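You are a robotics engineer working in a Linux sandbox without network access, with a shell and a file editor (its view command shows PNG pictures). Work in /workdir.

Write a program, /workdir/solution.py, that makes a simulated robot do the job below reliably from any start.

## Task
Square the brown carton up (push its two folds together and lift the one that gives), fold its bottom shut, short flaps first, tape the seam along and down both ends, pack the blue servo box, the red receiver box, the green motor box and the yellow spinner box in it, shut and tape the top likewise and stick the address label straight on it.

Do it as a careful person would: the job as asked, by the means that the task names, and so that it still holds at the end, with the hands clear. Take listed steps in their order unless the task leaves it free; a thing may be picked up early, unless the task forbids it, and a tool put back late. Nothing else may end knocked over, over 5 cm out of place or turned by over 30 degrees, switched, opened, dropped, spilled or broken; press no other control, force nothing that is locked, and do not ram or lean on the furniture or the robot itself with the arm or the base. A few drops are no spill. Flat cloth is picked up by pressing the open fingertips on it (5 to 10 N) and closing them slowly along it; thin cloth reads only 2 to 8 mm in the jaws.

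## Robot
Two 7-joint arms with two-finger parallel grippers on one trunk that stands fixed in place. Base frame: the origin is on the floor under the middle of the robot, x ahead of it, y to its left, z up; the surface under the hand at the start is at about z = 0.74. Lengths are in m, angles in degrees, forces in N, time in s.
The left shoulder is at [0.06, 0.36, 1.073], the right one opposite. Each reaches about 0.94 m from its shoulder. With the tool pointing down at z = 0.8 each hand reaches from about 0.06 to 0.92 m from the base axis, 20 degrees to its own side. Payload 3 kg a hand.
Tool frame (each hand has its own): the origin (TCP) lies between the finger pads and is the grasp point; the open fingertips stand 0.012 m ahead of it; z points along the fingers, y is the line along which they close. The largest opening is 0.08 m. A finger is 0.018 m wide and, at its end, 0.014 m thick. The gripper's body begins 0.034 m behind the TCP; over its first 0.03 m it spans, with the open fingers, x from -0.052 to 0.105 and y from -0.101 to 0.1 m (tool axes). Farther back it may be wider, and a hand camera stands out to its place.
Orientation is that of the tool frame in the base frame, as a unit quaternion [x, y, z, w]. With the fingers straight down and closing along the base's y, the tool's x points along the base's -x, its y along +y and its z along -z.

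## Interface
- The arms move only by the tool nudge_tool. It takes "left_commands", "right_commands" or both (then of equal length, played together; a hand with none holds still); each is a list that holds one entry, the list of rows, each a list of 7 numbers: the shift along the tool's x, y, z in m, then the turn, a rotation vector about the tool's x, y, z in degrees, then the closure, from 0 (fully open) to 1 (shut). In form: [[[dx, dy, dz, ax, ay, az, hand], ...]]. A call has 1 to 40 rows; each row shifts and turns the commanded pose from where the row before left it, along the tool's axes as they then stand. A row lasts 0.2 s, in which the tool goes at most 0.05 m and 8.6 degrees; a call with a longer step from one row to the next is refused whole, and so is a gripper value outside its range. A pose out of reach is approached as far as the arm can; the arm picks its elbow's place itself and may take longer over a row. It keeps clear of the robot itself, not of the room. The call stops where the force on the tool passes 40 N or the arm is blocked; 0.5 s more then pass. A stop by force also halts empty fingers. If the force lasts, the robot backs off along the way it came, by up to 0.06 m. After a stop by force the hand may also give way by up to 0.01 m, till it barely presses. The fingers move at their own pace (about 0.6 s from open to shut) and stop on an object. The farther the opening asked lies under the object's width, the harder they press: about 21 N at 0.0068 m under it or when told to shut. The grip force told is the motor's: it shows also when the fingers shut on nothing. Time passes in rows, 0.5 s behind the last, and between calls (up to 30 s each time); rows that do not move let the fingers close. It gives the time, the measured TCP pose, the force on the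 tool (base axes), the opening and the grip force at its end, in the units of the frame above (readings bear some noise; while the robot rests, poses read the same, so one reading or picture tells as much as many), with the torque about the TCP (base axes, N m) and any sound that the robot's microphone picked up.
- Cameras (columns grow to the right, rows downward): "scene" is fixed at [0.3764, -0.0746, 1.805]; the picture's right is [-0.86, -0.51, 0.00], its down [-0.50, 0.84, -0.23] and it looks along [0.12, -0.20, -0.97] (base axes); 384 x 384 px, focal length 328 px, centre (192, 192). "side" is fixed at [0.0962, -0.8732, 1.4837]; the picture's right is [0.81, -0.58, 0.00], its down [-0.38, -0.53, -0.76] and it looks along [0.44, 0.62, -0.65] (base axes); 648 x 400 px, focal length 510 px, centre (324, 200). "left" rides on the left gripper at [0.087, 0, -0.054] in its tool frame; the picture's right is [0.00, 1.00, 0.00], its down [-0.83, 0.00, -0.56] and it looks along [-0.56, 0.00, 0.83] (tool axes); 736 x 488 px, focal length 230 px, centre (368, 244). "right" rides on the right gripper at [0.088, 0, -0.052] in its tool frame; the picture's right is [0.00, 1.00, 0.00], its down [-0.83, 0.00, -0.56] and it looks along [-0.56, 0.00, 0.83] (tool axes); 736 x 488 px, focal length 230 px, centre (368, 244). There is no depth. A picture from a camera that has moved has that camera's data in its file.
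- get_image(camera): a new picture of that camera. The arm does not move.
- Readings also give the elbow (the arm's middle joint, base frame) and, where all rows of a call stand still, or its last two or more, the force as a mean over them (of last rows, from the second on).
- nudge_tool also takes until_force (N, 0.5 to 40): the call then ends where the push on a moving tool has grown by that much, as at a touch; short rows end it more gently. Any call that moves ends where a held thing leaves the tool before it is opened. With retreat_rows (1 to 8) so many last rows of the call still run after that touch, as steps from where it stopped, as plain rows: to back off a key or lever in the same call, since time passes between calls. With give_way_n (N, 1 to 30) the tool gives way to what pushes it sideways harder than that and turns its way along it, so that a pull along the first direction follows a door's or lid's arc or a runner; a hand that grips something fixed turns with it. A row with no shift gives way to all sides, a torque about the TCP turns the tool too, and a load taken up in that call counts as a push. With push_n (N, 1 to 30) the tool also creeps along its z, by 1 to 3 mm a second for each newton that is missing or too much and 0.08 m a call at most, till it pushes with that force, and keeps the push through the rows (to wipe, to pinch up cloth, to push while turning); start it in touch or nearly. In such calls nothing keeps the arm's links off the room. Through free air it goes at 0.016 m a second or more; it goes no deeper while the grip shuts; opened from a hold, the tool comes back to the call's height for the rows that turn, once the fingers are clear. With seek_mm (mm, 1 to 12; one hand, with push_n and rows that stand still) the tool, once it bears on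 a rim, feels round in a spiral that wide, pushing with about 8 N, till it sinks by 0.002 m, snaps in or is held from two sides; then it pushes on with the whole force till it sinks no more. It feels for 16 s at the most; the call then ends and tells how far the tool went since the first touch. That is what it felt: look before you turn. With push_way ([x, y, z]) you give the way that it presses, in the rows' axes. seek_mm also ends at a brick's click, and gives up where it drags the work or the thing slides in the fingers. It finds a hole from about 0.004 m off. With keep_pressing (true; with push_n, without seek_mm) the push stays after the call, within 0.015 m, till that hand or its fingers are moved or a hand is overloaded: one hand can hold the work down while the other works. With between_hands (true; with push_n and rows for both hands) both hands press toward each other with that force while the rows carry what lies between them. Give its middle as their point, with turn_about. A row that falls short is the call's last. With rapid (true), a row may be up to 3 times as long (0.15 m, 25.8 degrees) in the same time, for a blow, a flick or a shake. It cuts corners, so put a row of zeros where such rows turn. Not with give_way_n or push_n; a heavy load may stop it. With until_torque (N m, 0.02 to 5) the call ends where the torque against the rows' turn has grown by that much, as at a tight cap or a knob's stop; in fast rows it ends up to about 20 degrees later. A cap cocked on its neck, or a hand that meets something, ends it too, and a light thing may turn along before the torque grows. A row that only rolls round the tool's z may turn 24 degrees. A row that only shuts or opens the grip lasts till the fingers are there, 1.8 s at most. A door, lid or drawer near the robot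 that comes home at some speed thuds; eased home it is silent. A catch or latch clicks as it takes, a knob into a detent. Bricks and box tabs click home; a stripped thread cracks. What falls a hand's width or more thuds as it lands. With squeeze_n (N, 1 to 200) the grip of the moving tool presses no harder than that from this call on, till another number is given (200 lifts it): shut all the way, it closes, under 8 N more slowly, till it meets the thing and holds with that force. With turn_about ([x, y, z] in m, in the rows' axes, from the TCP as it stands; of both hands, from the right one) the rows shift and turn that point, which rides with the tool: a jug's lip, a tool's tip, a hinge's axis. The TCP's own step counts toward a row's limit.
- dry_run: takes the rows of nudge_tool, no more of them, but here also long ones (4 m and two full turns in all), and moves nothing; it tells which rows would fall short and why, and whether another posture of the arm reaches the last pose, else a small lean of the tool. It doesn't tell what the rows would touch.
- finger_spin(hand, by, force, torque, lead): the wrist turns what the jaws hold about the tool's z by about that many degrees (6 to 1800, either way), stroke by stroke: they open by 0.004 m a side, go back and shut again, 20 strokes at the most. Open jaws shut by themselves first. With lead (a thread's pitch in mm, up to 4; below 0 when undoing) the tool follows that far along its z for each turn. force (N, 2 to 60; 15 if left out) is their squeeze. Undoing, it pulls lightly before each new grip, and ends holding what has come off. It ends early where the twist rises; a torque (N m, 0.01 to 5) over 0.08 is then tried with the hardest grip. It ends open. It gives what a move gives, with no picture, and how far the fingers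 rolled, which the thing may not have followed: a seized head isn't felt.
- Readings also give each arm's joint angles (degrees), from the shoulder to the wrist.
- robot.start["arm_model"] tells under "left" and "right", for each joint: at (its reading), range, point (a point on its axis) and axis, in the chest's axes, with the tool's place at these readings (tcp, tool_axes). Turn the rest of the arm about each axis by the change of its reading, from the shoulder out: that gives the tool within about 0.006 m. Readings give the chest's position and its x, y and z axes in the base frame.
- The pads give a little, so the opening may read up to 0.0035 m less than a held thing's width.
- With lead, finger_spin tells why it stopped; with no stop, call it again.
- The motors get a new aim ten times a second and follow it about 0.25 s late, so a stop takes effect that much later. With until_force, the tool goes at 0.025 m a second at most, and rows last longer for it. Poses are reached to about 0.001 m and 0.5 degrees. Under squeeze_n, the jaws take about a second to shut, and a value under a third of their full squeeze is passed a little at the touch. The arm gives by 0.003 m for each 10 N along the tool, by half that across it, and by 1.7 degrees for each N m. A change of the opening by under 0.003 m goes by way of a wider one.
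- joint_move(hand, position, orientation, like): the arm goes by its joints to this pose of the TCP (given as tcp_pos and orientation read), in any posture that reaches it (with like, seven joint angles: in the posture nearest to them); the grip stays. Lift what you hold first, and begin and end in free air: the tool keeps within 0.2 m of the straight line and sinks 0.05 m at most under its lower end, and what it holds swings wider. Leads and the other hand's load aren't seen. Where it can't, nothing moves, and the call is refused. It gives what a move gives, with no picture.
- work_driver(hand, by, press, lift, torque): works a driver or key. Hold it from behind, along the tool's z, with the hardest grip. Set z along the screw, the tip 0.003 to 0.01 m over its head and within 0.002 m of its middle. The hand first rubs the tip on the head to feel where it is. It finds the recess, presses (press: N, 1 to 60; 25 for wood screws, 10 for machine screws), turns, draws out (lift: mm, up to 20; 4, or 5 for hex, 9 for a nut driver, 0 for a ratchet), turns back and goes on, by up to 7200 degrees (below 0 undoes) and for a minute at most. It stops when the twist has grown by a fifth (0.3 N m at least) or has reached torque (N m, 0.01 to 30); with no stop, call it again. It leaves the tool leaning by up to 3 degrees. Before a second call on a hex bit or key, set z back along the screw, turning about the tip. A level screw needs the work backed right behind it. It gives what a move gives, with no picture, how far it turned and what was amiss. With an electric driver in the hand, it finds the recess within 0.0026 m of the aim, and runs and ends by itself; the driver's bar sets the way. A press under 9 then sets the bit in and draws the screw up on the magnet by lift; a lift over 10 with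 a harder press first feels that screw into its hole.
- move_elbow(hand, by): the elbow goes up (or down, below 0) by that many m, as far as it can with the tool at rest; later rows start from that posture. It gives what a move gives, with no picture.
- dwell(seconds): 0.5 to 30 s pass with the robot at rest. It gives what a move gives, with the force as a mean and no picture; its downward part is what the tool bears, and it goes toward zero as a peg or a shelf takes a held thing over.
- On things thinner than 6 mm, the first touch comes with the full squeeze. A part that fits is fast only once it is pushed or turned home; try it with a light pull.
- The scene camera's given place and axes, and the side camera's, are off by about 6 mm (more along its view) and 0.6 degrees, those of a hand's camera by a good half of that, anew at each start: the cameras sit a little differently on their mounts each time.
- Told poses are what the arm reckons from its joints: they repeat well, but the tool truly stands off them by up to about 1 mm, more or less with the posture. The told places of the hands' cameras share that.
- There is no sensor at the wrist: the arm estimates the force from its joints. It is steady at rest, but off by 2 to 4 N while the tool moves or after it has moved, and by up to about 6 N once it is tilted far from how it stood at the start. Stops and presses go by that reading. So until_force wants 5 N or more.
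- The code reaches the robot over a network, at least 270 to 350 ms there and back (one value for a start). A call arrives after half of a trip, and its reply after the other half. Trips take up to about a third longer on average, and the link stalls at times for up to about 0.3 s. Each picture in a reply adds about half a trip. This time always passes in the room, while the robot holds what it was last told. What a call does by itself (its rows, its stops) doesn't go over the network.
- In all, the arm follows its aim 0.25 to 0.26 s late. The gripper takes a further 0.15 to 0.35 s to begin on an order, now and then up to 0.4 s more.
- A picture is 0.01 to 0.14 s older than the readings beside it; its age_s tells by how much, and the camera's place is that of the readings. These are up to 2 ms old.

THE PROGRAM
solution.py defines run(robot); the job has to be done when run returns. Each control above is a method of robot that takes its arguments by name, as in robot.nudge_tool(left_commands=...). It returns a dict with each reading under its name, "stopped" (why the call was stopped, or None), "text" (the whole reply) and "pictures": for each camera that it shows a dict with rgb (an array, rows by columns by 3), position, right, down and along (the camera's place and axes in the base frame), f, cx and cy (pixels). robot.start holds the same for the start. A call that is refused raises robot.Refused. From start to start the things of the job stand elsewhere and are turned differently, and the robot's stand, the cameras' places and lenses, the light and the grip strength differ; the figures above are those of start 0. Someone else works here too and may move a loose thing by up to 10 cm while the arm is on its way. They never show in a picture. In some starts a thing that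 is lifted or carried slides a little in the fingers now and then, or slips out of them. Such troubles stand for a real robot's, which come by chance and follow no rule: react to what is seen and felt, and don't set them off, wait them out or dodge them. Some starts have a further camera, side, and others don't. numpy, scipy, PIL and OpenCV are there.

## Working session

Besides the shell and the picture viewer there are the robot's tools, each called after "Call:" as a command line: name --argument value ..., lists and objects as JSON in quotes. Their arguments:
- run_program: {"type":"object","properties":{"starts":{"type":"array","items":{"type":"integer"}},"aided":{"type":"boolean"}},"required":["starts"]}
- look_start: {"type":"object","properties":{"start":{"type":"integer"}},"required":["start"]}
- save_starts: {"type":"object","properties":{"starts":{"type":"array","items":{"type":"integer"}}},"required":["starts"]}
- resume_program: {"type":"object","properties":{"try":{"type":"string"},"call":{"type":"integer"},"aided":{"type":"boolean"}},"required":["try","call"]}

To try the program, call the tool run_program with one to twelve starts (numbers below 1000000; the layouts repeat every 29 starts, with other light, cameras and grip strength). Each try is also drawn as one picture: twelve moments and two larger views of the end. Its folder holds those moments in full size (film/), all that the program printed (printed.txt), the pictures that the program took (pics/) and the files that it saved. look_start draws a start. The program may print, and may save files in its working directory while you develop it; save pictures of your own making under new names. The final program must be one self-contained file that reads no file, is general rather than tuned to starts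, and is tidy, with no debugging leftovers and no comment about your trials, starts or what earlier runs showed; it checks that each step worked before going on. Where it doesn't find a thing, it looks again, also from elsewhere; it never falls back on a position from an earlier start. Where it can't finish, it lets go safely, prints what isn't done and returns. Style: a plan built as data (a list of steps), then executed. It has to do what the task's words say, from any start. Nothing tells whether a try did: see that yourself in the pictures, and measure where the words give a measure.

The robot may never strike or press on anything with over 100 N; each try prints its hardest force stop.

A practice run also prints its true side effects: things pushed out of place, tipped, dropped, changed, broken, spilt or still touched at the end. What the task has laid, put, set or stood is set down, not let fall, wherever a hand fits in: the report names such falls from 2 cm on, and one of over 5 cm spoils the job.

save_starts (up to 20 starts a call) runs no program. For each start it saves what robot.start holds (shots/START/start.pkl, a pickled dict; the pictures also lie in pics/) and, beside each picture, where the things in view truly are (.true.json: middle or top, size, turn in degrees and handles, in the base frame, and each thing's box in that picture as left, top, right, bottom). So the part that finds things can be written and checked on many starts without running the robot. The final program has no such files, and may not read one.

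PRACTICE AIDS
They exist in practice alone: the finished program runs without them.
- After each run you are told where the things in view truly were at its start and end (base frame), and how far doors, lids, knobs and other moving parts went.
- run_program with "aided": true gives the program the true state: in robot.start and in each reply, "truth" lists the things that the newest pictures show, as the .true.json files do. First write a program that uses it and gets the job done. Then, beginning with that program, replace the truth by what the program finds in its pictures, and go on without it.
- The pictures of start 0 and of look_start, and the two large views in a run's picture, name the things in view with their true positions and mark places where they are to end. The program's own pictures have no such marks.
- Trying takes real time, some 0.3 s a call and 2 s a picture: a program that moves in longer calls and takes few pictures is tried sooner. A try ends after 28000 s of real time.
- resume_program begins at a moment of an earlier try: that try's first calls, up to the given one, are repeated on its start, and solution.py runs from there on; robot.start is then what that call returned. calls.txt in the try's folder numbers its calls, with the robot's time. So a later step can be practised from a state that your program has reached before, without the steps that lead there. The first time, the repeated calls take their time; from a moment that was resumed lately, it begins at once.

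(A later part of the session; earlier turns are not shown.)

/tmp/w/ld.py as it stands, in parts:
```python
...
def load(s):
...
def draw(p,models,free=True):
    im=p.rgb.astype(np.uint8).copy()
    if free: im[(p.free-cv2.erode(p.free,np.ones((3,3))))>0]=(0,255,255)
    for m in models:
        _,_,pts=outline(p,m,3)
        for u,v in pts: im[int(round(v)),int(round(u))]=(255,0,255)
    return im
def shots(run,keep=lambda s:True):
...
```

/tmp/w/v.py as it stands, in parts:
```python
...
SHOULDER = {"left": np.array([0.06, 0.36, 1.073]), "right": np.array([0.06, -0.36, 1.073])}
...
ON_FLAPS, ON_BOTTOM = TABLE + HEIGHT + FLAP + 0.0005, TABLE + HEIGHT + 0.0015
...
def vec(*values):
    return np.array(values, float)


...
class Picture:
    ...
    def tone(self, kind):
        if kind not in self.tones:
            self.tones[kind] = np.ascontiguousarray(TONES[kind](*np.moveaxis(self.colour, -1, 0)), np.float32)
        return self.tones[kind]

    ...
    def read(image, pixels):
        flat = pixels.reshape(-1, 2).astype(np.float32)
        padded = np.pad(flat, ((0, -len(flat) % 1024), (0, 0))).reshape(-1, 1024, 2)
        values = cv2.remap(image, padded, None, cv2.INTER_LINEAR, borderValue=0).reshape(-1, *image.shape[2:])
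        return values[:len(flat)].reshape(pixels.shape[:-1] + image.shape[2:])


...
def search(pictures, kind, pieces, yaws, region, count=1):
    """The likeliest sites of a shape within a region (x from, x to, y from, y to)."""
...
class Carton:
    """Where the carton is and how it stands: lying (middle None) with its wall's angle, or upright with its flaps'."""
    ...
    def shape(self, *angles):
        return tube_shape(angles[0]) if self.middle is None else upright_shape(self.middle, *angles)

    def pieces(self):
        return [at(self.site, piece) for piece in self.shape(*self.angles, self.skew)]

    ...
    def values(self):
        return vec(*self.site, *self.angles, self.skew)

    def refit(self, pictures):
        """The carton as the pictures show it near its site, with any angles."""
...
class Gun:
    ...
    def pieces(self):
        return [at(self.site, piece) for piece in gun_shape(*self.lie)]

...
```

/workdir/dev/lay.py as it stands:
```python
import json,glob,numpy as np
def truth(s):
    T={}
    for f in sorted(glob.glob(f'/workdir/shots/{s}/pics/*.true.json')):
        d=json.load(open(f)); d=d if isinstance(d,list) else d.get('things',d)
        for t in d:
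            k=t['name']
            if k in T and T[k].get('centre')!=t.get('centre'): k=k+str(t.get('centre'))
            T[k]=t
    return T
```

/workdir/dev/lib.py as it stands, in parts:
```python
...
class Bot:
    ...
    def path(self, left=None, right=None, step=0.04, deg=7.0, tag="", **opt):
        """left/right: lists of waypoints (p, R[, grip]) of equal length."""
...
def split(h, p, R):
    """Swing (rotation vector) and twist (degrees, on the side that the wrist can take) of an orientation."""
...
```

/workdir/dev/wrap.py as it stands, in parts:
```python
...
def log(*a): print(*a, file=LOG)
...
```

View /tmp/w/o.png

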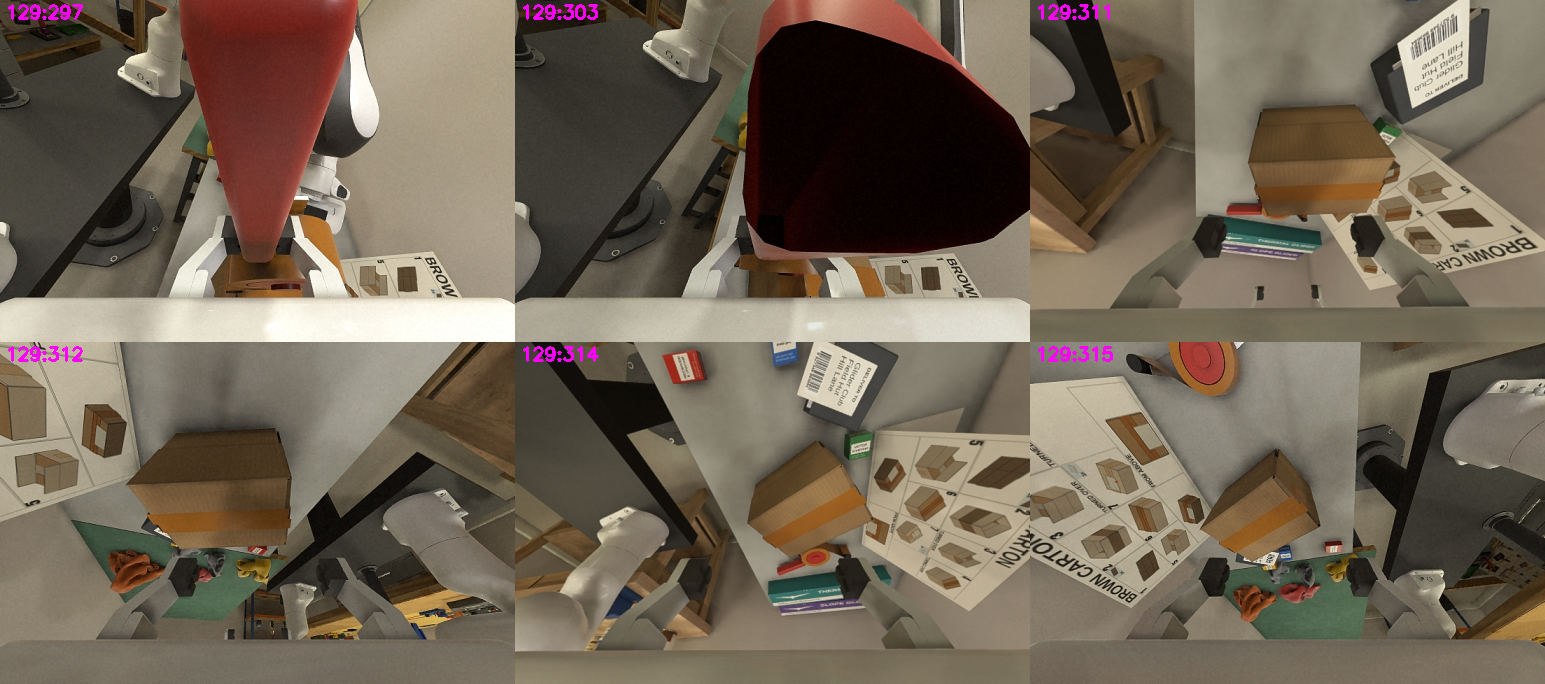

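```bash
cd /tmp/w; cat > near2.py <<'EOF'
import re,glob,sys,os,numpy as np
out=[]
for r in sys.argv[1:]:
  for d in sorted(glob.glob(f'/workdir/runs/{r}_start*')):
    L=open(d+'/log.txt').read().split('\n'); cur=[]
    for l in L+['carry_gun']:
        m=re.search(r'nudge tape:\d+ t\d+ \|R (\S+) F\S+ w(\S+) q(\S+)',l)
        if m: cur.append([np.array(list(map(float,m.group(k).split(',')))) for k in (1,2,3)])
        elif ('carry_gun' in l or 'TROUBLE' in l) and cur:
            if len(cur)>10:
                k=int(np.argmin([c[0][0] for c in cur])); c=cur[k]
                out.append((max(c[2][3] for c in cur),f"{os.path.basename(d)} p {c[0]} q {c[2]} q1 {cur[k-1][2][0]:.0f}>{c[2][0]:.0f}>{cur[min(k+2,len(cur)-1)][2][0]:.0f} w {max(c[1][0] for c in cur)-cur[0][1][0]:.1f}"))
            cur=[]
for q,s in sorted(out,reverse=True)[:44]: print(q,s)
EOF
python3 near2.py 086 088 089 091
```

```text
174.0 089_start101 p [ 298. -306.  995.] q [-70. -30.  34. 174.  68. 109. -27.] q1 -12>-70>-70 w 1.2
174.0 088_start98 p [ 276. -320. 1008.] q [-20. -20. -25. 171.  50.  99. -43.] q1 -20>-20>-19 w 0.8
173.0 091_start129 p [ 275. -341. 1012.] q [-20. -27. -32. 173.  47.  94. -38.] q1 -14>-20>-16 w 1.4
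173.0 091_start129 p [ 272. -335. 1013.] q [-57. -26.   8. 173.  54. 107. -46.] q1 -15>-57>-56 w 2.1
173.0 089_start107 p [ 280. -318. 1009.] q [-22. -23. -23. 173.  52.  98. -42.] q1 -20>-22>-19 w 1.5
173.0 089_start107 p [ 257. -303.  933.] q [-21.  -3. -21. 173.  54.  93. -61.] q1 -21>-21>-20 w 1.0
173.0 088_start98 p [ 281. -316. 1008.] q [-54. -22.  11. 173.  58. 106. -47.] q1 -22>-54>-52 w 1.5
172.0 086_start83 p [ 267. -294.  935.] q [-24.  -2. -15. 172.  58.  94. -61.] q1 -24>-24>-23 w 0.9
171.0 091_start139 p [ 259. -319.  935.] q [-20.  -2. -24. 171.  52.  94. -61.] q1 -20>-20>-19 w 0.9
171.0 091_start138 p [ 253. -334. 1007.] q [-16. -21. -34. 171.  42. 100. -43.] q1 -16>-16>-13 w 1.1
171.0 089_start110 p [ 277. -316. 1009.] q [-18. -20. -26. 171.  51.  99. -43.] q1 -18>-18>-16 w 1.2
171.0 089_start103 p [ 267. -298.  934.] q [-23.  -0. -16. 171.  57.  94. -61.] q1 -22>-23>-22 w 0.6
171.0 089_start101 p [ 274. -321. 1007.] q [-16. -20. -29. 171.  49.  98. -43.] q1 -16>-16>-14 w 0.5
170.0 091_start139 p [ 279. -339.  997.] q [-15. -18. -32. 169.  47.  97. -44.] q1 -16>-15>-16 w 1.1
170.0 089_start103 p [ 276. -319. 1008.] q [-23. -18. -21. 170.  50. 101. -45.] q1 -23>-23>-21 w 0.3
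170.0 086_start80 p [ 219. -329.  936.] q [-36.   1. -13. 170.  41.  98. -63.] q1 -23>-36>-35 w 0.8
169.0 089_start115 p [ 278. -314. 1010.] q [-24. -16. -18. 169.  51. 103. -45.] q1 -24>-24>-23 w 0.1
169.0 089_start115 p [ 265. -303.  936.] q [-24.   1. -16. 169.  54.  96. -61.] q1 -23>-24>-23 w 0.3
169.0 089_start110 p [ 259. -322.  935.] q [-22.   0. -22. 169.  51.  96. -61.] q1 -21>-22>-21 w 0.8
169.0 088_start97 p [ 280. -316. 1008.] q [-20. -16. -23. 169.  51. 102. -45.] q1 -19>-20>-18 w 0.2
169.0 088_start96 p [ 279. -312. 1007.] q [-24. -15. -17. 169.  52. 103. -46.] q1 -24>-24>-22 w 0.0
169.0 088_start89 p [ 279. -313.  997.] q [-20. -12. -21. 168.  51. 102. -48.] q1 -20>-20>-20 w 0.3
169.0 088_start89 p [ 258. -312.  934.] q [-20.   1. -21. 169.  51.  96. -62.] q1 -19>-20>-19 w 0.6
169.0 088_start87 p [ 256. -307.  935.] q [-24.   1. -17. 169.  52.  96. -62.] q1 -23>-24>-23 w 0.4
169.0 086_start83 p [ 277. -316. 1010.] q [-25. -16. -18. 169.  51. 103. -46.] q1 -24>-25>-23 w 0.9
169.0 086_start77 p [ 276. -313.  970.] q [-21.  -6. -19. 168.  52. 100. -54.] q1 -22>-21>-24 w 0.0
169.0 086_start73 p [ 242. -310.  934.] q [-22.   2. -20. 169.  48.  97. -62.] q1 -21>-22>-21 w 0.5
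168.0 089_start111 p [ 280. -314. 1009.] q [-20. -15. -21. 168.  51. 103. -45.] q1 -20>-20>-18 w 1.2
168.0 089_start108 p [ 276. -316. 1010.] q [-21. -15. -21. 168.  50. 103. -45.] q1 -21>-21>-19 w 0.0
168.0 088_start98 p [ 277. -320. 1009.] q [-22. -16. -20. 168.  49. 103. -46.] q1 -22>-22>-20 w 0.9
168.0 088_start96 p [ 260. -303.  935.] q [-25.   2. -14. 168.  52.  97. -62.] q1 -24>-25>-24 w 0.3
168.0 088_start94 p [ 282. -315.  998.] q [-25. -12. -16. 168.  52. 102. -48.] q1 -25>-25>-25 w 0.3
168.0 088_start93 p [ 279. -316. 1008.] q [-23. -15. -19. 168.  51. 103. -46.] q1 -22>-23>-20 w 0.8
168.0 088_start93 p [ 249. -321.  937.] q [-24.   2. -19. 168.  47.  98. -62.] q1 -23>-24>-24 w 0.8
168.0 086_start85 p [ 233. -334.  934.] q [-25.   2. -23. 168.  43.  98. -63.] q1 -24>-25>-24 w 0.2
168.0 086_start75 p [ 258. -316.  935.] q [-24.   2. -18. 168.  50.  97. -62.] q1 -23>-24>-23 w 0.6
168.0 086_start73 p [ 281. -311.  997.] q [-20. -13. -20. 168.  52. 101. -48.] q1 -21>-20>-20 w 0.2
168.0 086_start66 p [ 280. -317. 1009.] q [-20. -15. -22. 168.  50. 102. -45.] q1 -20>-20>-18 w 0.5
168.0 086_start66 p [ 255. -313.  936.] q [-22.   2. -19. 168.  50.  97. -62.] q1 -21>-22>-21 w 0.7
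168.0 086_start62 p [ 281. -318. 1008.] q [-18. -14. -23. 168.  50. 102. -45.] q1 -18>-18>-16 w 0.3
167.0 091_start142 p [ 249. -341. 1008.] q [-16. -16. -33. 167.  40. 104. -45.] q1 -16>-16>-14 w 0.0
167.0 089_start100 p [ 248. -329.  935.] q [-23.   3. -22. 167.  47.  98. -62.] q1 -22>-23>-22 w 0.5
167.0 088_start92 p [ 278. -322. 1010.] q [-24. -13. -18. 167.  49. 105. -46.] q1 -24>-24>-22 w 0.0
167.0 088_start88 p [ 261. -311.  934.] q [-21.   3. -18. 167.  51.  98. -62.] q1 -20>-21>-21 w 0.3
```

```bash
cd /workdir; cat src/p2_vision.py
```

```text
# ---------------------------------------------------------------- seeing

CAMERA_AT, CAMERA_AXES = vec(0.087, 0, -0.053), frame(vec(-0.561, 0, 0.828), Y)


def view(eye, target, azimuth):
    """The hand's pose that aims its camera at the target, the picture's right along the azimuth."""
    R = frame(vec(*target) - eye, vec(cos(azimuth), sin(azimuth), 0)) @ CAMERA_AXES.T
    return vec(*eye) - R @ CAMERA_AT, R


def facing(x, y, z, target_z):
    """The view from (x, y, z) onto the vertical through the origin, the camera on the hand's far side from it."""
    return view((x, y, z), (0, 0, target_z), math.degrees(math.atan2(-y, -x)) + 90)


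def rise(values, low, high):
    return np.clip((values - low) / (high - low), 0, 1)


def log_colours(rgb):
    red, green, blue = np.moveaxis(np.log(rgb + 4), -1, 0)
    return np.stack([red - green, green - blue, (red + green + blue) / 3], -1)


def brown(a, b):
    return (0.53 * a + 0.85 * b) * rise(np.abs(0.85 * a - 0.53 * b), 0.3, 0.15)


def unprinted(image):
    return cv2.morphologyEx(np.ascontiguousarray(image), cv2.MORPH_CLOSE, np.ones((7, 7)))


# How much a colour (red-green, green-blue, light; relative to the table) looks like each thing.
TONES = {
    "card": lambda a, b, light: rise(brown(a, b), 0.07, 0.35) * rise(brown(a, b), 0.8, 0.6),
    "brown": lambda a, b, light: 0.53 * a + 0.85 * b,
    "table": lambda a, b, light: rise(np.abs(brown(a, b) - 0.15), 0.07, 0.13) * rise(light, -0.8, -0.45),
    "blue": lambda a, b, light: rise(np.minimum(-b, 0.1 - a), 0.05, 0.35),
    "red": lambda a, b, light: rise(a - np.abs(b - 0.12), 0.1, 0.6),
    "green": lambda a, b, light: rise(np.minimum(-a, b + 0.1), 0.05, 0.32),
    "yellow": lambda a, b, light: rise(np.minimum(b - 1.4 * a, b + 2 * a - 0.3), 0.08, 0.4),
    "gun": lambda a, b, light: rise(a + 0.2 * b, 0.27, 0.5),
    "dark": lambda a, b, light: rise(light, -0.25, -0.8) * rise(np.hypot(a, b), 0.3, 0.18),
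    "paper": lambda a, b, light: unprinted(rise(light, -0.6, 0.3) * rise(np.hypot(a, b), 0.32, 0.1)),
    "light": lambda a, b, light: light,
    "mat": lambda a, b, light: -a,
}


class Picture:
    """What a hand's camera saw, and from where."""

    def __init__(self, hand, shot, opening, mount):
        self.hand, self.rgb = hand, np.asarray(shot["rgb"], np.float32)
        self.told = vec(*shot["position"]), np.column_stack([shot["right"], shot["down"], shot["along"]])
        self.focal, self.centre = shot["f"], vec(shot["cx"], shot["cy"]) - 0.5
        self.colour, self.tones = None, {}
        self.correct(mount)
        self.free = np.ones(self.rgb.shape[:2], np.uint8)
        fingers = [[(x, side * (opening / 2 + out), z) for x, outs, z in ((0.011, (-0.003, 0.02), 0.015), (0.015, (0, 0.032), -0.034))
                    for out in outs] + [(-0.011, side * (opening / 2 - 0.003), 0.015)] for side in (-1, 1)]
        for part in fingers + [block((-0.05, -0.12, -0.06), (0.034, 0.12, -0.034))]:
            corners = self.told[0] + (np.array(part) - CAMERA_AT) @ CAMERA_AXES @ self.told[1].T
            cv2.fillConvexPoly(self.free, cv2.convexHull(self.project(corners).astype(np.int32)), 0)

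    def correct(self, mount):
        """Apply the camera's offset and turn on its mount, both in its own axes."""
        self.eye, self.axes = self.told[0] + self.told[1] @ mount[:3], self.told[1] @ spin(mount[3:])

    def hide(self, pieces):
        """Leave out what these pieces cover."""
        self.free &= 1 - cv2.dilate(silhouette(self, pieces), np.ones((7, 7)))

    def project(self, points):
        local = (points - self.eye) @ self.axes
        return np.clip(self.centre + self.focal * local[..., :2] / np.maximum(local[..., 2:], 0.005), -5000, 5000)

    def rays(self, pixels):
        rays = np.concatenate([(pixels - self.centre) / self.focal, np.ones(pixels.shape[:-1] + (1,))], -1) @ self.axes.T
        return rays / np.linalg.norm(rays, axis=-1, keepdims=True)

    def table_colours(self):
        """Log colours of the pixels that look at the middle of the table, as (red-green, green-blue, light)."""
        pixels = self.project(plane(np.arange(0.45, 0.8, 0.006), np.arange(-0.8, 0.0, 0.006), TABLE))
        return log_colours(self.read(self.rgb, pixels)[self.read(self.free, pixels) > 0])

    def balance(self, cast):
        """Take all colours relative to the table's."""
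        seen = self.table_colours()
        grey = seen[np.abs(seen[:, :2] - cast).max(axis=1) < 0.05, 2]
        light = np.percentile(grey, 65) if len(grey) > 30 else math.log(180)
        self.colour = log_colours(cv2.GaussianBlur(self.rgb, (0, 0), 0.6)) - np.float32([*cast, light])

    def tone(self, kind):
        if kind not in self.tones:
            self.tones[kind] = np.ascontiguousarray(TONES[kind](*np.moveaxis(self.colour, -1, 0)), np.float32)
        return self.tones[kind]

    @staticmethod
    def read(image, pixels):
        flat = pixels.reshape(-1, 2).astype(np.float32)
        padded = np.pad(flat, ((0, -len(flat) % 1024), (0, 0))).reshape(-1, 1024, 2)
        values = cv2.remap(image, padded, None, cv2.INTER_LINEAR, borderValue=0).reshape(-1, *image.shape[2:])
        return values[:len(flat)].reshape(pixels.shape[:-1] + image.shape[2:])


def plane(xs, ys, z):
    return np.stack(np.broadcast_arrays(xs[:, None], ys[None, :], z), -1)


def match_features(pictures):
    """Pixels that show the same spot in two pictures: (first, second, its pixels, the other's)."""
    pitch, low, sift = 0.001, vec(0.25, -1.0), cv2.SIFT_create(2500, contrastThreshold=0.02)
    grid, features = plane(np.arange(low[0], 1.1, pitch), np.arange(low[1], 0.45, pitch), TABLE + 0.03), []
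    for picture in pictures:
        pixels = picture.project(grid)
        grey = picture.read(picture.rgb.mean(axis=2), pixels).astype(np.uint8)
        usable = (picture.read(picture.free, pixels) > 0) & (np.linalg.norm(grid - picture.eye, axis=-1) < 0.6)
        keys, codes = sift.detectAndCompute(grey, cv2.erode(usable.astype(np.uint8), np.ones((13, 13))))
        spots = np.array([(low[0] + key.pt[1] * pitch, low[1] + key.pt[0] * pitch, TABLE + 0.03) for key in keys])
        features.append((picture.project(spots), codes) if len(keys) > 1 else None)
    matches = []
    for i, j in itertools.combinations(range(len(pictures)), 2):
        if features[i] and features[j]:
            good = [(a.queryIdx, a.trainIdx) for a, b in cv2.BFMatcher().knnMatch(features[i][1], features[j][1], k=2)
                    if a.distance < 0.75 * b.distance]
            if good:
                first, second = np.array(good).T
                matches.append((pictures[i], pictures[j], features[i][0][first], features[j][0][second]))
    return matches


def calibrate(pictures):
    """How each camera sits on its mount: so that the rays to the same spots meet."""
    matches = match_features(pictures)
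    spread = np.tile(vec(0.003, 0.003, 0.003, 0.006, 0.006, 0.006), 2)

    def misses(mounts):
        for picture in pictures:
            picture.correct(mounts.reshape(2, 6)[HANDS.index(picture.hand)])
        gaps = [np.zeros(0)]
        for first, second, here, there in matches:
            across = np.cross(first.rays(here), second.rays(there))
            gaps.append(across @ (second.eye - first.eye) / np.linalg.norm(across, axis=1))
        return np.concatenate(gaps)

    mounts = np.zeros(12)
    for tolerance in (0.005, 0.002, 0.001, 0.0006):
        close = np.abs(misses(mounts)) < 3 * tolerance
        mounts = least_squares(lambda m: np.concatenate([misses(m)[close] / tolerance, m / spread]),
                               mounts, x_scale=spread, loss="soft_l1").x
    return dict(zip(HANDS, mounts.reshape(2, 6)))


def table_cast(pictures):
    """The grey table's colour in these pictures of one camera."""
    seen = np.vstack([picture.table_colours() for picture in pictures])
    seen = seen[(np.abs(seen[:, :2]).max(axis=1) < 0.25) & (seen[:, 2] > np.percentile(seen[:, 2], 40)), :2]
    cast = np.median(seen, axis=0)
    return np.median(seen[np.abs(seen - cast).max(axis=1) < 0.06], axis=0)


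def sample(pictures, kind, points, doubt=0.0):
    """The mean tone that the pictures show at the points."""
    total, count = 0.25 * doubt, doubt + 1e-6
    for picture in pictures:
        pixels = picture.project(points)
        seen = picture.read(picture.free, pixels)
        total, count = total + seen * picture.read(picture.tone(kind), pixels), count + seen
    return total / count


def table_edges(pictures):
    """The x of the table's front edge and the y where the green mat with the cloths begins."""
    xs, ys = np.arange(0.2, 0.6, 0.002), np.arange(-0.2, 0.3, 0.002)
    table = sample(pictures, "table", plane(xs, np.arange(-0.7, -0.1, 0.01), TABLE))
    front = xs[4 + np.argmax(np.median(table[8:] - table[:-8], axis=1))]
    green = sample(pictures, "mat", plane(np.arange(front + 0.03, front + 0.4, 0.01), ys, TABLE))
    return front, ys[4 + np.argmax(np.median(green[:, 8:] - green[:, :-8], axis=0))]


def leaflet_foot(pictures):
    """The x at which the leaning leaflet stands: there the pictures agree on its drawings."""
    sheet = plane(np.arange(0.01, 0.13, 0.003), np.arange(-0.7, -0.25, 0.003), 0.0) @ turn(Y, -60).T + Z * TABLE

    def agreement(x):
        total, own = 0, 0
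        for picture in pictures:
            pixels = picture.project(sheet + X * x)
            light = picture.read(picture.tone("light"), pixels)
            detail = np.clip(light - cv2.blur(light, (7, 7)), -0.2, 0.2)
            detail *= cv2.erode(picture.read(picture.free, pixels), np.ones((7, 7)))
            total, own = total + detail, own + detail ** 2
        return np.mean(total ** 2 - own)

    return max(np.arange(0.7, 1.05, 0.004), key=agreement)


# Shapes: each is a list of convex pieces, given by their corners in the frame of the thing's site.

def box_shape(size, base):
    return [block((-size[0] / 2, -size[1] / 2, base), (size[0] / 2, size[1] / 2, base + size[2]))]


def tube_shape(angle):
    """The carton lying on a long wall, about that wall's middle, its short walls raised to the angle."""
    top = (0.15 * sin(angle) + 0.005) * Z - 0.15 * cos(angle) * Y
    bases = [block((-x, -y, TABLE), (x, y, TABLE))[::2]
             for x, y in ((HEIGHT, 0.105 + 0.0035 * sin(angle)), (TUBE, 0.102 + 0.0055 * sin(angle)))]
    return [np.vstack([base, base + top]) for base in bases]


def upright_shape(middle, near, far, right, left, skew=0.0):
    """The standing carton with its four upper flaps at these angles, and its short walls askew."""
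    shear = np.array([X, turn(Z, skew) @ Y, Z])
    pieces = [block((-LENGTH - CARD, -WIDTH - CARD, TABLE), (LENGTH + CARD, WIDTH + CARD, middle + HEIGHT)) @ shear]
    for inward, angle in ((X, near), (-X, far), (Y, right), (-Y, left)):
        half, rise_by, span, yaw = (LENGTH, SHORT_HINGE, WIDTH, skew) if inward[0] else (WIDTH, HEIGHT, LENGTH, 0)
        axes = np.array([Z * cos(angle) + inward * sin(angle), np.cross(Z, inward), Z * sin(angle) - inward * cos(angle)])
        flap = block((0, 0.003 - span, -0.0015), (FLAP, span - 0.003, 0.0015))
        pieces.append(flap @ axes @ turn(Z, -yaw) + Z * (middle + rise_by) - inward * half @ shear)
    return pieces


def lying(points, roll, pitch, z):
    """Points of the gun's own frame in that of its site."""
    return points @ (turn(Y, pitch) @ turn(X, roll)).T + Z * z


def gun_shape(*lie):
    roll = np.vstack([ring(ROLL, z, 20) for z in (-0.023, 0.023)]) + GUN_ROLL
    return [lying(piece, *lie) for piece in (roll, block(*GUN_HANDLE))]


def feeder_shape():
    return [block(*FEEDER)]


def label_shape(z):
    x, y = LABEL[0] / 2 + 0.0007, LABEL[1] / 2 + 0.0007
    return [block((-x, -y, z), (x, y, z))[::2]]


def standing(shape):
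    """A model that takes a site, followed by the shape's own parameters."""
    return lambda values: [at(values[:3], piece) for piece in shape(*values[3:])]


def silhouette(picture, pieces):
    mask = np.zeros(picture.free.shape, np.uint8)
    for piece in pieces:
        cv2.fillConvexPoly(mask, cv2.convexHull(np.round(picture.project(piece) * 16).astype(np.int32)), 1, shift=4)
    return mask


def overlap(pictures, kind, pieces):
    """Grows with each pixel of the right tone that the pieces cover, and falls with each other one."""
    masks = [silhouette(picture, pieces) & picture.free for picture in pictures]
    return sum((cv2.mean(picture.tone(kind), mask)[0] - 0.5) * cv2.countNonZero(mask) for picture, mask in zip(pictures, masks))


def outline(picture, pieces, reach):
    """Points of the pieces' outline: their weights over the corners, their normals, and how far out the tone ends."""
    corners, spots, first = picture.project(np.vstack(pieces)), [], 0
    for piece in pieces:
        hull = first + cv2.convexHull(corners[first:first + len(piece)].astype(np.float32), returnPoints=False)[:, 0]
        for a, b in zip(hull, np.roll(hull, -1)):
            count = min(int(np.linalg.norm(corners[b] - corners[a]) / 4 + 0.3), 60)
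            spots += [(a, b, (k + 0.5) / count) for k in range(count)]
        first += len(piece)
    a, b, share = np.array(spots or [(0, 1, 0.5)]).T
    weights = np.eye(len(corners))[a.astype(int)] * (1 - share[:, None]) + np.eye(len(corners))[b.astype(int)] * share[:, None]
    points, along = weights @ corners, corners[b.astype(int)] - corners[a.astype(int)]
    normals = along[:, ::-1] * (1, -1) / (np.linalg.norm(along, axis=1, keepdims=True) + 1e-9)
    keep = picture.read(silhouette(picture, pieces), points + 3 * normals) == 0
    for offset in (-reach - 2, reach + 2):
        keep &= picture.read(picture.free, points + offset * normals) > 0
    return weights[keep], normals[keep], points[keep]


def tone_edges(picture, kind, points, normals, reach):
    """How far along each normal the tone falls off, and whether it does so clearly."""
    offsets = np.arange(-reach - 1.5, reach + 1.6, 0.5)
    tone = picture.read(picture.tone(kind), points[:, None] + offsets[:, None] * normals[:, None])
    fall, offsets = tone[:, :-6] - tone[:, 6:], offsets[3:-3]
    peak = np.argmax(fall * (1 - 0.4 * np.abs(offsets) / reach), axis=1)
    weights = np.maximum(fall, 0) ** 2 * (np.abs(offsets - offsets[peak, None]) <= 2)
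    return weights @ offsets / (weights.sum(axis=1) + 1e-9), fall[np.arange(len(fall)), peak] > 0.22


def fit(pictures, kind, model, guess, spread, reaches=(12, 8, 5, 4, 3, 3)):
    """Move a model till its outline lies on the tone's edges. Gives its parameters and the share that agrees."""
    values, spread, support = vec(*guess), vec(*spread), 0.0
    for reach in reaches:
        pieces = model(values)
        shapes = np.array([np.vstack(pieces)] + [np.vstack(model(values + 0.01 * step)) for step in np.diag(spread)])
        slopes, gaps, clear = [np.zeros((0, len(values)))], [np.zeros(0)], [np.zeros(0, bool)]
        for picture in pictures:
            weights, normals, points = outline(picture, pieces, reach)
            if len(points):
                outward = np.sum(weights @ picture.project(shapes) * normals, axis=-1)
                slopes.append((outward[1:] - outward[0]).T / 0.01)
                for found, more in zip((gaps, clear), tone_edges(picture, kind, points, normals, reach)):
                    found.append(more)
        slopes, gaps, clear = np.vstack(slopes), np.concatenate(gaps), np.concatenate(clear)
        step = np.zeros(len(values))
        for _ in range(6):
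            trust = slopes.T * clear / (1 + ((gaps - slopes @ step) / (0.3 * reach)) ** 2) ** 2
            step = np.linalg.solve(trust @ slopes + 9 * np.eye(len(values)), trust @ gaps - 9 * (values - guess) / spread)
        values = values + step * spread
        support = np.sum(clear & (np.abs(gaps - slopes @ step) < 1.6)) / max(len(gaps), 20)
    return values, support


def search(pictures, kind, pieces, yaws, region, count=1):
    """The likeliest sites of a shape within a region (x from, x to, y from, y to)."""
    pitch, border = 0.005, 66
    xs, ys = (np.arange(low - border * pitch, high + border * pitch, pitch) for low, high in (region[:2], region[2:]))
    points = np.vstack([piece.mean(axis=0) + k * (piece - piece.mean(axis=0)) for piece in pieces for k in (0.92, 0.6)]
                       + [piece.mean(axis=0) + 0.92 * ((a + b) / 2 - piece.mean(axis=0))
                          for piece in pieces if len(piece) <= 8 for a, b in itertools.combinations(piece, 2)])
    levels = np.round(points[:, 2], 2)
    maps = {z: sample(pictures, kind, plane(xs, ys, z), doubt=0.5) for z in set(levels)}
    scores = np.zeros((len(yaws), len(xs) - 2 * border, len(ys) - 2 * border))
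    for score, yaw in zip(scores, yaws):
        for (i, j), z in zip(np.round((points @ turn(Z, yaw).T)[:, :2] / pitch).astype(int) + border, levels):
            score += maps[z][i:i + score.shape[0], j:j + score.shape[1]]
    sites = []
    for _ in range(count):
        k, i, j = np.unravel_index(np.argmax(scores), scores.shape)
        sites.append(vec(xs[i + border], ys[j + border], yaws[k]))
        scores[:, max(i - 8, 0):i + 9, max(j - 8, 0):j + 9] = 0
    return sites
```

```bash
cd /tmp/w; cat > n3.py <<'EOF'
from ld import *
import glob
rows=[]
for r in ('086','088','089'):
  for d in sorted(glob.glob(f'/workdir/runs/{r}_start*')):
    D=pickle.load(open(d+'/shots.pkl','rb'))
    for s in D['shots']:
        g=s['reading']
        if s['who'].startswith('tape') and g['right_joint angles'][3]>160:
            p=vec(*g['right_tcp_pos']); R=Rotation.from_quat(g['right_orientation']).as_matrix()
            along=R[:,2]; w=p-0.2104*along-SHOULDER['right']; dist=np.linalg.norm(w); ahead=w@along
            perp=math.sqrt(dist**2-ahead**2)
            rows.append((g['right_joint angles'][3],dist*1000,math.hypot(ahead,perp-0.088)*1000,ahead*1000,perp*1000,p[2]*1000,g['right_joint angles'][0],g['right_joint angles'][4]))
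rows=np.array(rows)
for q in range(160,175):
    m=np.round(rows[:,0])==q
    if m.any(): print(q,m.sum(),'dist %.0f±%.1f'%(rows[m,1].mean(),rows[m,1].std()),'stretch %.0f±%.1f'%(rows[m,2].mean(),rows[m,2].std()),np.round(rows[m,3:].mean(0)))
EOF
python3 n3.py
```

```text
160 2 dist 317±2.0 stretch 260±2.3 [-218.  230. 1020.  -20.   45.]
161 3 dist 320±2.8 stretch 259±2.7 [-207.  243. 1005.  -22.   47.]
162 11 dist 318±4.0 stretch 253±3.6 [-190.  254.  948.  -22.   49.]
163 19 dist 310±4.7 stretch 245±3.5 [-181.  252.  972.  -22.   51.]
164 27 dist 306±5.0 stretch 239±3.6 [-174.  250.  973.  -22.   51.]
165 29 dist 301±3.0 stretch 234±3.3 [-168.  250.  971.  -22.   52.]
166 36 dist 295±3.8 stretch 230±3.0 [-171.  240.  968.  -21.   50.]
167 30 dist 291±2.9 stretch 224±3.0 [-164.  241.  964.  -23.   51.]
168 34 dist 285±3.2 stretch 218±2.9 [-158.  237.  973.  -22.   52.]
169 17 dist 281±2.7 stretch 213±2.9 [-156.  233.  978.  -23.   51.]
170 7 dist 278±2.6 stretch 208±4.8 [-146.  235.  966.  -23.   52.]
171 9 dist 271±2.3 stretch 202±2.3 [-141.  231.  974.  -19.   53.]
172 3 dist 265±1.0 stretch 193±1.4 [-129.  232.  967.  -21.   55.]
173 3 dist 260±4.2 stretch 189±3.7 [-131.  225.  984.  -33.   55.]
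174 1 dist 257±0.0 stretch 187±0.0 [-133.  219.  996.  -21.   52.]
```

```bash
cd /tmp/w; cat > f1.py <<'EOF'
from ld import *
P=shots('091:129',keep=lambda s:s['n'] in (311,312,314,315))
c=Carton((0.555,-0.312,3.8),ON_FLAPS,(90,90,90,90),3)
for Q in (P[:2],P):
    f=c.refit(Q); print('refit',f[0].values(),f[1])
    x,y,yaw=c.site; reach=0.14
    region = x - reach, x + reach, y - reach, y + reach
    for site in search(Q,'card',c.shape(*c.angles),yaw+np.arange(-84,85,6),region,3):
        g=Carton(site,c.middle,c.angles).refit(Q); print(' search',site,g[0].values(),g[1])
    g=Carton((0.613,-0.312,24),c.middle,c.angles).refit(Q); print(' true',g[0].values(),g[1])
cv2.imwrite('o.png',np.vstack([np.hstack([cv2.cvtColor((p.tone('card')*255).astype(np.uint8),cv2.COLOR_GRAY2BGR)[::2,::2],draw(p,g[0].pieces())[::2,::2,::-1]]) for p in P]))
EOF
python3 f1.py
```

```text
refit [  0.544  -0.306   0.483  85.486 -87.843  87.474  89.748   2.261] 0.23091603053435114
 search [  0.585  -0.292 -68.2  ] [   0.577   -0.297  -63.1     87.691   89.605   88.61  -103.717   -2.537] 0.4049079754601227
 search [  0.62   -0.342 -68.2  ] [  0.621  -0.344 -66.19   89.735  58.498  88.461  89.017   0.436] 0.17418032786885246
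 search [  0.63   -0.272 -68.2  ] [   0.63    -0.273  -64.819   89.944   89.78  -113.714   90.579   -1.388] 0.29273504273504275
 true [ 0.617 -0.312 24.793 86.131 90.05  89.874 90.955  0.77 ] 0.6291390728476821
refit [  0.544  -0.306   0.862  85.413 -97.742  86.944  90.053   2.407] 0.1544973544973545
 search [  0.61   -0.282 -68.2  ] [   0.629   -0.273  -64.125   89.917   82.309 -114.304   90.682   -1.872] 0.34851936218678814
 search [  0.615  -0.347 -62.2  ] [   0.604   -0.351  -63.737   86.12    60.572   88.726 -103.086   -1.878] 0.40023474178403756
 search [  0.66   -0.327 -62.2  ] [   0.655   -0.328  -64.243   82.796   86.099 -114.124   86.224   -1.632] 0.34321550741163054
 true [ 0.617 -0.312 25.022 84.893 84.603 90.814 90.02   0.942] 0.7125140924464487Traceback (most recent call last):
  File "/tmp/w/f1.py", line 11, in <module>
    cv2.imwrite('o.png',np.vstack([np.hstack([cv2.cvtColor((p.tone('card')*255).astype(np.uint8),cv2.COLOR_GRAY2BGR)[::2,::2],draw(p,g[0].pieces())[::2,::2,::-1]]) for p in P]))
                                                                                                                              ~~~~^^^^^^^^^^^^^^^^^
  File "/tmp/w/ld.py", line 25, in draw
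    _,_,pts=outline(p,m,3)
            ~~~~~~~^^^^^^^
  File "/tmp/w/v.py", line 616, in outline
    hull = first + cv2.convexHull(corners[first:first + len(piece)].astype(np.float32), returnPoints=False)[:, 0]
                   ~~~~~~~~~~~~~~~~~~~~~~~~~~~~~~~~~~~~~~~~~~~~~~~~~~~~~~~~~~~~~~~~~~~~~~~~~~~~~~~~~~~~~~~~^^^^^^
TypeError: 'NoneType' object is not subscriptable
```

```bash
cd /tmp/w; Q=1 ./c 091 132 1 9 34 210; echo; Q=1 ./c 091 138 1 12 4 230;  echo; Q=1 ./c 091 143 1 8 3 230
```

```text
==== 1 make room after call 12 cpu 9
[13] nudge pick:1500 t42 |L 350,350,1100 F-0,0,-1 w80.0 q-6,-50,7,157,6,73,-4 |R 583,-103,841 F0,-0,1 w67.1 q22,25,4,124,-21,26,-114 ## Ft=0 Lt=0 Lw=2 
   FIT blue 596,-106 67.8 q0.97 d 1,1 -0.2
[15] nudge home_in:1491 t44 |R 592,-104,797 F0,-0,1 w67.1 q23,32,2,122,-23,22,-111
   FIT blue 596,-106 68.0 q0.97 d -1,0 0.2
[17] nudge home_in:1491 t46 |R 595,-106,767 F0,0,2 w67.1 q24,36,1,120,-25,19,-111
[18] nudge pick:1503 t48 |R 595,-106,767 F0,-1,2 w43.3 q24,36,1,120,-25,19,-111
[19] nudge pick:1507 t50 |R 590,-104,811 F2,-1,1 w43.3 q22,29,3,122,-23,23,-112 ## blu[589,-104,798 y-112 t0] 
[20] nudge bring:1513 t54 |R 723,-117,835 F-2,-1,5 w43.3 q12,41,10,99,-19,30,-146 STOP stopped in row 14 (right hand): the force on the tool passed its limit at 44 N ## blu[724,-117,823 y-90 t19] 
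   TROUBLE Trouble('stopped in row 14 (right hand): the force on the tool passed its limit at 44 N (the readings are from after the stop); the commanded pose is 
   peak 6 {'lying': [0.54, -0.28, 0.0], 'bottom up': [0.565, -0.31, 5.0], 'top up': [0.555, -0.315, 0.0]}
==== 99 find the things again after call 20 cpu 19
[21] nudge let_go:2026 t56 |L 349,350,1100 F-1,1,0 w80.0 q-6,-50,7,157,6,74,-4 |R 723,-117,835 F-2,-1,5 w43.3 q12,41,10,98,-19,30,-146
[22] nudge draw_off:2019 t58 |L 349,350,1140 F-0,1,-1 w80.0 q-6,-51,6,151,5,79,-4 ## blu[725,-117,823 y-90 t19] 
[23] nudge draw_off:2020 t61 |L 350,350,1099 F0,0,1 w80.0 q-6,-50,7,157,5,73,-4
[24] joint draw_off:2020 t62 |L 350,350,1100 F-0,0,0 w80.0 q1,-50,1,157,1,73,1 |R 723,-117,835 F-2,-0,5 w43.3 q12,41,10,99,-19,30,-146
[25] nudge put_back:1528 t66 |R 596,-106,806 F-1,-1,1 w43.3 q21,31,4,121,-24,23,-112 ## blu[597,-108,794 y-112 t17] 
[26] nudge set_down:1519 t67 |R 596,-106,791 F-1,-0,1 w43.3 q21,33,4,120,-25,22,-111 ## blu[597,-107,779 y-112 t17] 
[27] nudge set_down:1520 t69 |R 596,-106,774 F-0,-0,-0 w43.3 q22,35,3,120,-26,20,-110 STOP stopped in row 6 (right hand): the force on the tool changed by as much as was asked ## blu[597,-108,762 y-112 t17] 
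[28] nudge set_down:1522 t71 |R 596,-106,774 F-1,-0,0 w55.4 q22,35,3,120,-26,20,-110 ## blu[598,-108,754 y-112 t0] 
[29] nudge set_down:1524 t73 |R 596,-107,834 F1,-0,-0 w55.4 q19,27,6,122,-23,26,-113
[30] nudge draw_off:2019 t74 |R 592,-104,873 F-1,-1,-0 w55.4 q18,22,8,123,-21,30,-115
[31] nudge draw_off:2020 t80 |R 451,-620,1099 F0,-1,0 w55.4 q-19,-15,-13,130,-4,64,-31
[32] joint draw_off:2020 t81 |L 350,350,1100 F-1,-0,0 w80.0 q1,-50,1,157,1,73,1 |R 450,-620,1100 F-0,-0,0 w55.4 q-30,-15,-3,130,-1,64,-33
[33] nudge see_carton:1465 t87 |L 594,-215,964 F-0,0,2 w80.0 q35,51,21,60,-16,67,-15 |R 712,-471,963 F-1,-1,-1 w80.0 q-21,28,13,97,-2,59,-121
[35] get_i see_carton:1465 ## Rt=-0 
   SEE 668,-280 y-1.8 a2 sk0 q0.77 err -0.2,-1.6 y0.2 true 2
[36] nudge take_stock:1431 t94 |L 534,-1,1098 F0,0,-1 w80.0 q22,7,16,107,1,65,25 |R 521,-499,1088 F1,-0,-0 w80.0 q-20,-9,3,125,-2,70,-16
[39] nudge take_stock:1431 t98 |L 499,17,1007 F0,0,0 w80.0 q22,-2,16,140,1,17,-1 |R 529,-573,1006 F1,1,1 w80.0 q-18,-5,-10,139,31,37,-79
[42] nudge take_stock:1431 t102 |L 629,23,999 F-0,0,-1 w80.0 q23,39,11,70,-7,93,-1 |R 647,-568,996 F0,-2,2 w80.0 q-8,26,-6,92,-16,78,-44
[45] nudge take_stock:1431 t107 |L 659,39,1074 F-0,-1,0 w80.0 q10,23,22,88,-5,67,-59 |R 580,-571,1071 F1,-2,2 w80.0 q-21,3,-2,115,2,63,-114
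[48] nudge look_over:1413 t115 |L 544,-131,939 F0,1,0 w80.0 q37,34,8,90,1,59,65 |R 450,-620,1101 F1,-1,-0 w80.0 q-29,-15,-4,131,-1,64,-33
[50] nudge look_over:1413 t118 |L 545,-88,938 F-0,0,1 w80.0 q31,31,14,95,-6,61,25 |R 450,-619,1101 F0,0,1 w80.0 q-29,-15,-4,130,-1,64,-32
   STOCK front 0.450 mat 0.070 leaflet 0.908 carton 668,-280,-2 gun 808,-656,7 [0.    0.    0.769] feeder 801,-75,3 blue 599,-108,247 h28 z740 red 702,-17,2 h24 z740 green 605,1,126 h40 z740 yellow 504,-128,16 
   peak 6 
==== 1 make room after call 51 cpu 22
[52] nudge pick:1500 t137 |L 350,350,1099 F-0,-0,0 w80.0 q8,-50,-5,157,-4,73,6 |R 585,-102,841 F-0,-1,-0 w67.1 q8,26,18,123,-33,29,-105
   FIT blue 600,-108 247.6 q0.97 d 1,1 0.5
[54] nudge home_in:1491 t139 |R 593,-105,797 F0,-1,1 w67.1 q10,33,15,120,-37,26,-103
   FIT blue 600,-108 247.8 q0.99 d -0,-0 0.2
[56] nudge home_in:1491 t142 |R 599,-107,767 F0,0,3 w67.1 q11,38,13,117,-39,24,-101
[57] nudge pick:1503 t144 |R 599,-107,766 F2,-1,2 w43.3 q11,38,13,117,-39,24,-102
[58] nudge pick:1507 t145 |R 592,-105,812 F0,-0,-1 w43.3 q9,31,16,121,-36,27,-104 ## blu[592,-106,799 y-112 t0] 
[59] nudge bring:1513 t149 |R 719,-116,827 F-9,-4,28 w43.7 q1,44,22,98,-33,33,-138 ## blu[722,-116,817 y-90 t32] 


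[285] nudge pack:1595 t744 |R 514,-271,999 F-1,-0,2 w50.6 q66,-18,-60,142,9,46,87
   FIT yellow 517,-276 -355.5 q0.51 d 3,-4 0.7
   peak 3 
==== 18 fold the top's short flaps after call 286 cpu 41
[287] nudge see_carton:1465 t753 |L 456,-191,1047 F1,-1,0 w80.0 q21,22,37,101,-13,51,-6 |R 543,-413,1048 F-1,2,1 w79.8 q83,-57,-76,125,-44,80,-84
   SEE 516,-306 y3.7 a-45,-11,-71,-69 sk-3 q0.72 err 0.4,0.3 y-0.3 true -41,-10,-69,-70
[290] nudge bend_short_flaps:1796 t761 |L 512,-222,949 F0,0,2 w0.0 q9,42,46,104,-14,18,-34 |R 450,-619,1100 F-2,2,1 w79.8 q42,-40,-64,128,-37,76,-5
   FIT card 517,-305 3.6 q0.60 d 1,0 -0.2
[292] nudge bend_short_flaps:1798 t763 |L 511,-222,867 F1,-0,2 w0.0 q14,50,40,102,-16,12,-35
[293] nudge bend_short_flaps:1799 t765 |L 512,-223,861 F-1,2,15 w0.0 q14,51,40,102,-17,10,-36 ## C[514,-229,792 y4 t90] Ft=-84 gre[515,-335,792 y-176 t0] red[516,-337,760 y94 t0] 
[294] nudge bend_short_flaps:1804 t771 |R 331,-324,911 F-2,1,0 w0.0 q51,-57,-67,174,-56,55,-53 ## Ft=-89 gre[515,-335,791 y-176 t0] red[516,-337,759 y94 t0] 
[295] nudge bend_short_flaps:1805 t772 |R 331,-323,909 F-1,0,2 w0.0 q52,-57,-68,174,-57,54,-53 <right hand out of reach, approached as far as the arm can: row 1 (row 1: the arm would meet the robot's body; short by 0.019 m and 0.0
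   TROUBLE OutOfReach("right hand out of reach, approached as far as the arm can: row 1 (row 1: the arm would meet the robot's body; short by 0.019 m and 0.0 deg
   peak 17 
==== 99 find the things again after call 295 cpu 42
[296] nudge let_go:2026 t774 |L 512,-223,860 F1,1,16 w0.0 q14,51,40,102,-17,10,-36 |R 332,-323,909 F-1,1,2 w0.0 q52,-56,-68,174,-57,54,-53
[297] nudge draw_off:2017 t777 |L 512,-223,863 F2,-0,2 w12.0 q14,51,40,102,-17,10,-36 ## blu[513,-271,758 y4 t0] C[512,-228,792 y4 t90] Ft=-72 gre[514,-334,791 y-176 t0] red[515,-336,759 y94 t0] yel[513,-275,790 y4 t0] 


[302] nudge see_carton:1465 t769 |L 458,-224,1048 F-2,1,-0 w80.1 q25,28,36,93,-17,54,-3 |R 550,-445,1048 F1,2,2 w79.8 q18,-4,-31,125,8,65,-128
   SEE 519,-335 y0.3 a-37,-10,-69,-71 sk-2 q0.72 err -2.3,0.0 y0.3 true -39,-9,-68,-70
[305] nudge bend_short_flaps:1796 t776 |L 518,-251,950 F-2,1,0 w0.0 q12,47,46,96,-15,23,-37 |R 450,-620,1100 F1,2,4 w79.8 q-0,-17,-31,130,-10,65,-26
   FIT card 519,-337 0.3 q0.50 d 0,-2 0.0
[307] nudge bend_short_flaps:1798 t779 |L 518,-252,867 F-2,1,1 w0.0 q16,55,41,94,-17,17,-38
[308] nudge bend_short_flaps:1799 t780 |L 519,-252,860 F-4,1,16 w0.0 q16,56,41,94,-17,16,-39 ## C[524,-258,792 y0 t90] Ft=-85 gre[519,-364,788 y-179 t0] red[520,-373,756 y-2 t0] 
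[309] nudge bend_short_flaps:1804 t787 |R 338,-340,917 F2,-1,3 w0.0 q43,-49,-59,174,-46,48,-60 ## Ft=-87 
[310] nudge bend_short_flaps:1805 t788 |R 339,-341,886 F1,0,4 w0.0 q49,-44,-69,174,-54,42,-56 <right hand out of reach, approached as far as the arm can: row 2 (row 2: the arm would meet the robot's body; short by 0.009 m and 0.0 
   TROUBLE OutOfReach("right hand out of reach, approached as far as the arm can: row 2 (row 2: the arm would meet the robot's body; short by 0.009 m and 0.0 deg
   peak 16 
==== 99 find the things again after call 310 cpu 45
[311] nudge let_go:2026 t790 |L 519,-252,860 F-3,3,13 w0.0 q16,56,41,94,-17,16,-39 |R 339,-341,886 F1,0,3 w0.0 q49,-44,-69,174,-54,42,-56
```

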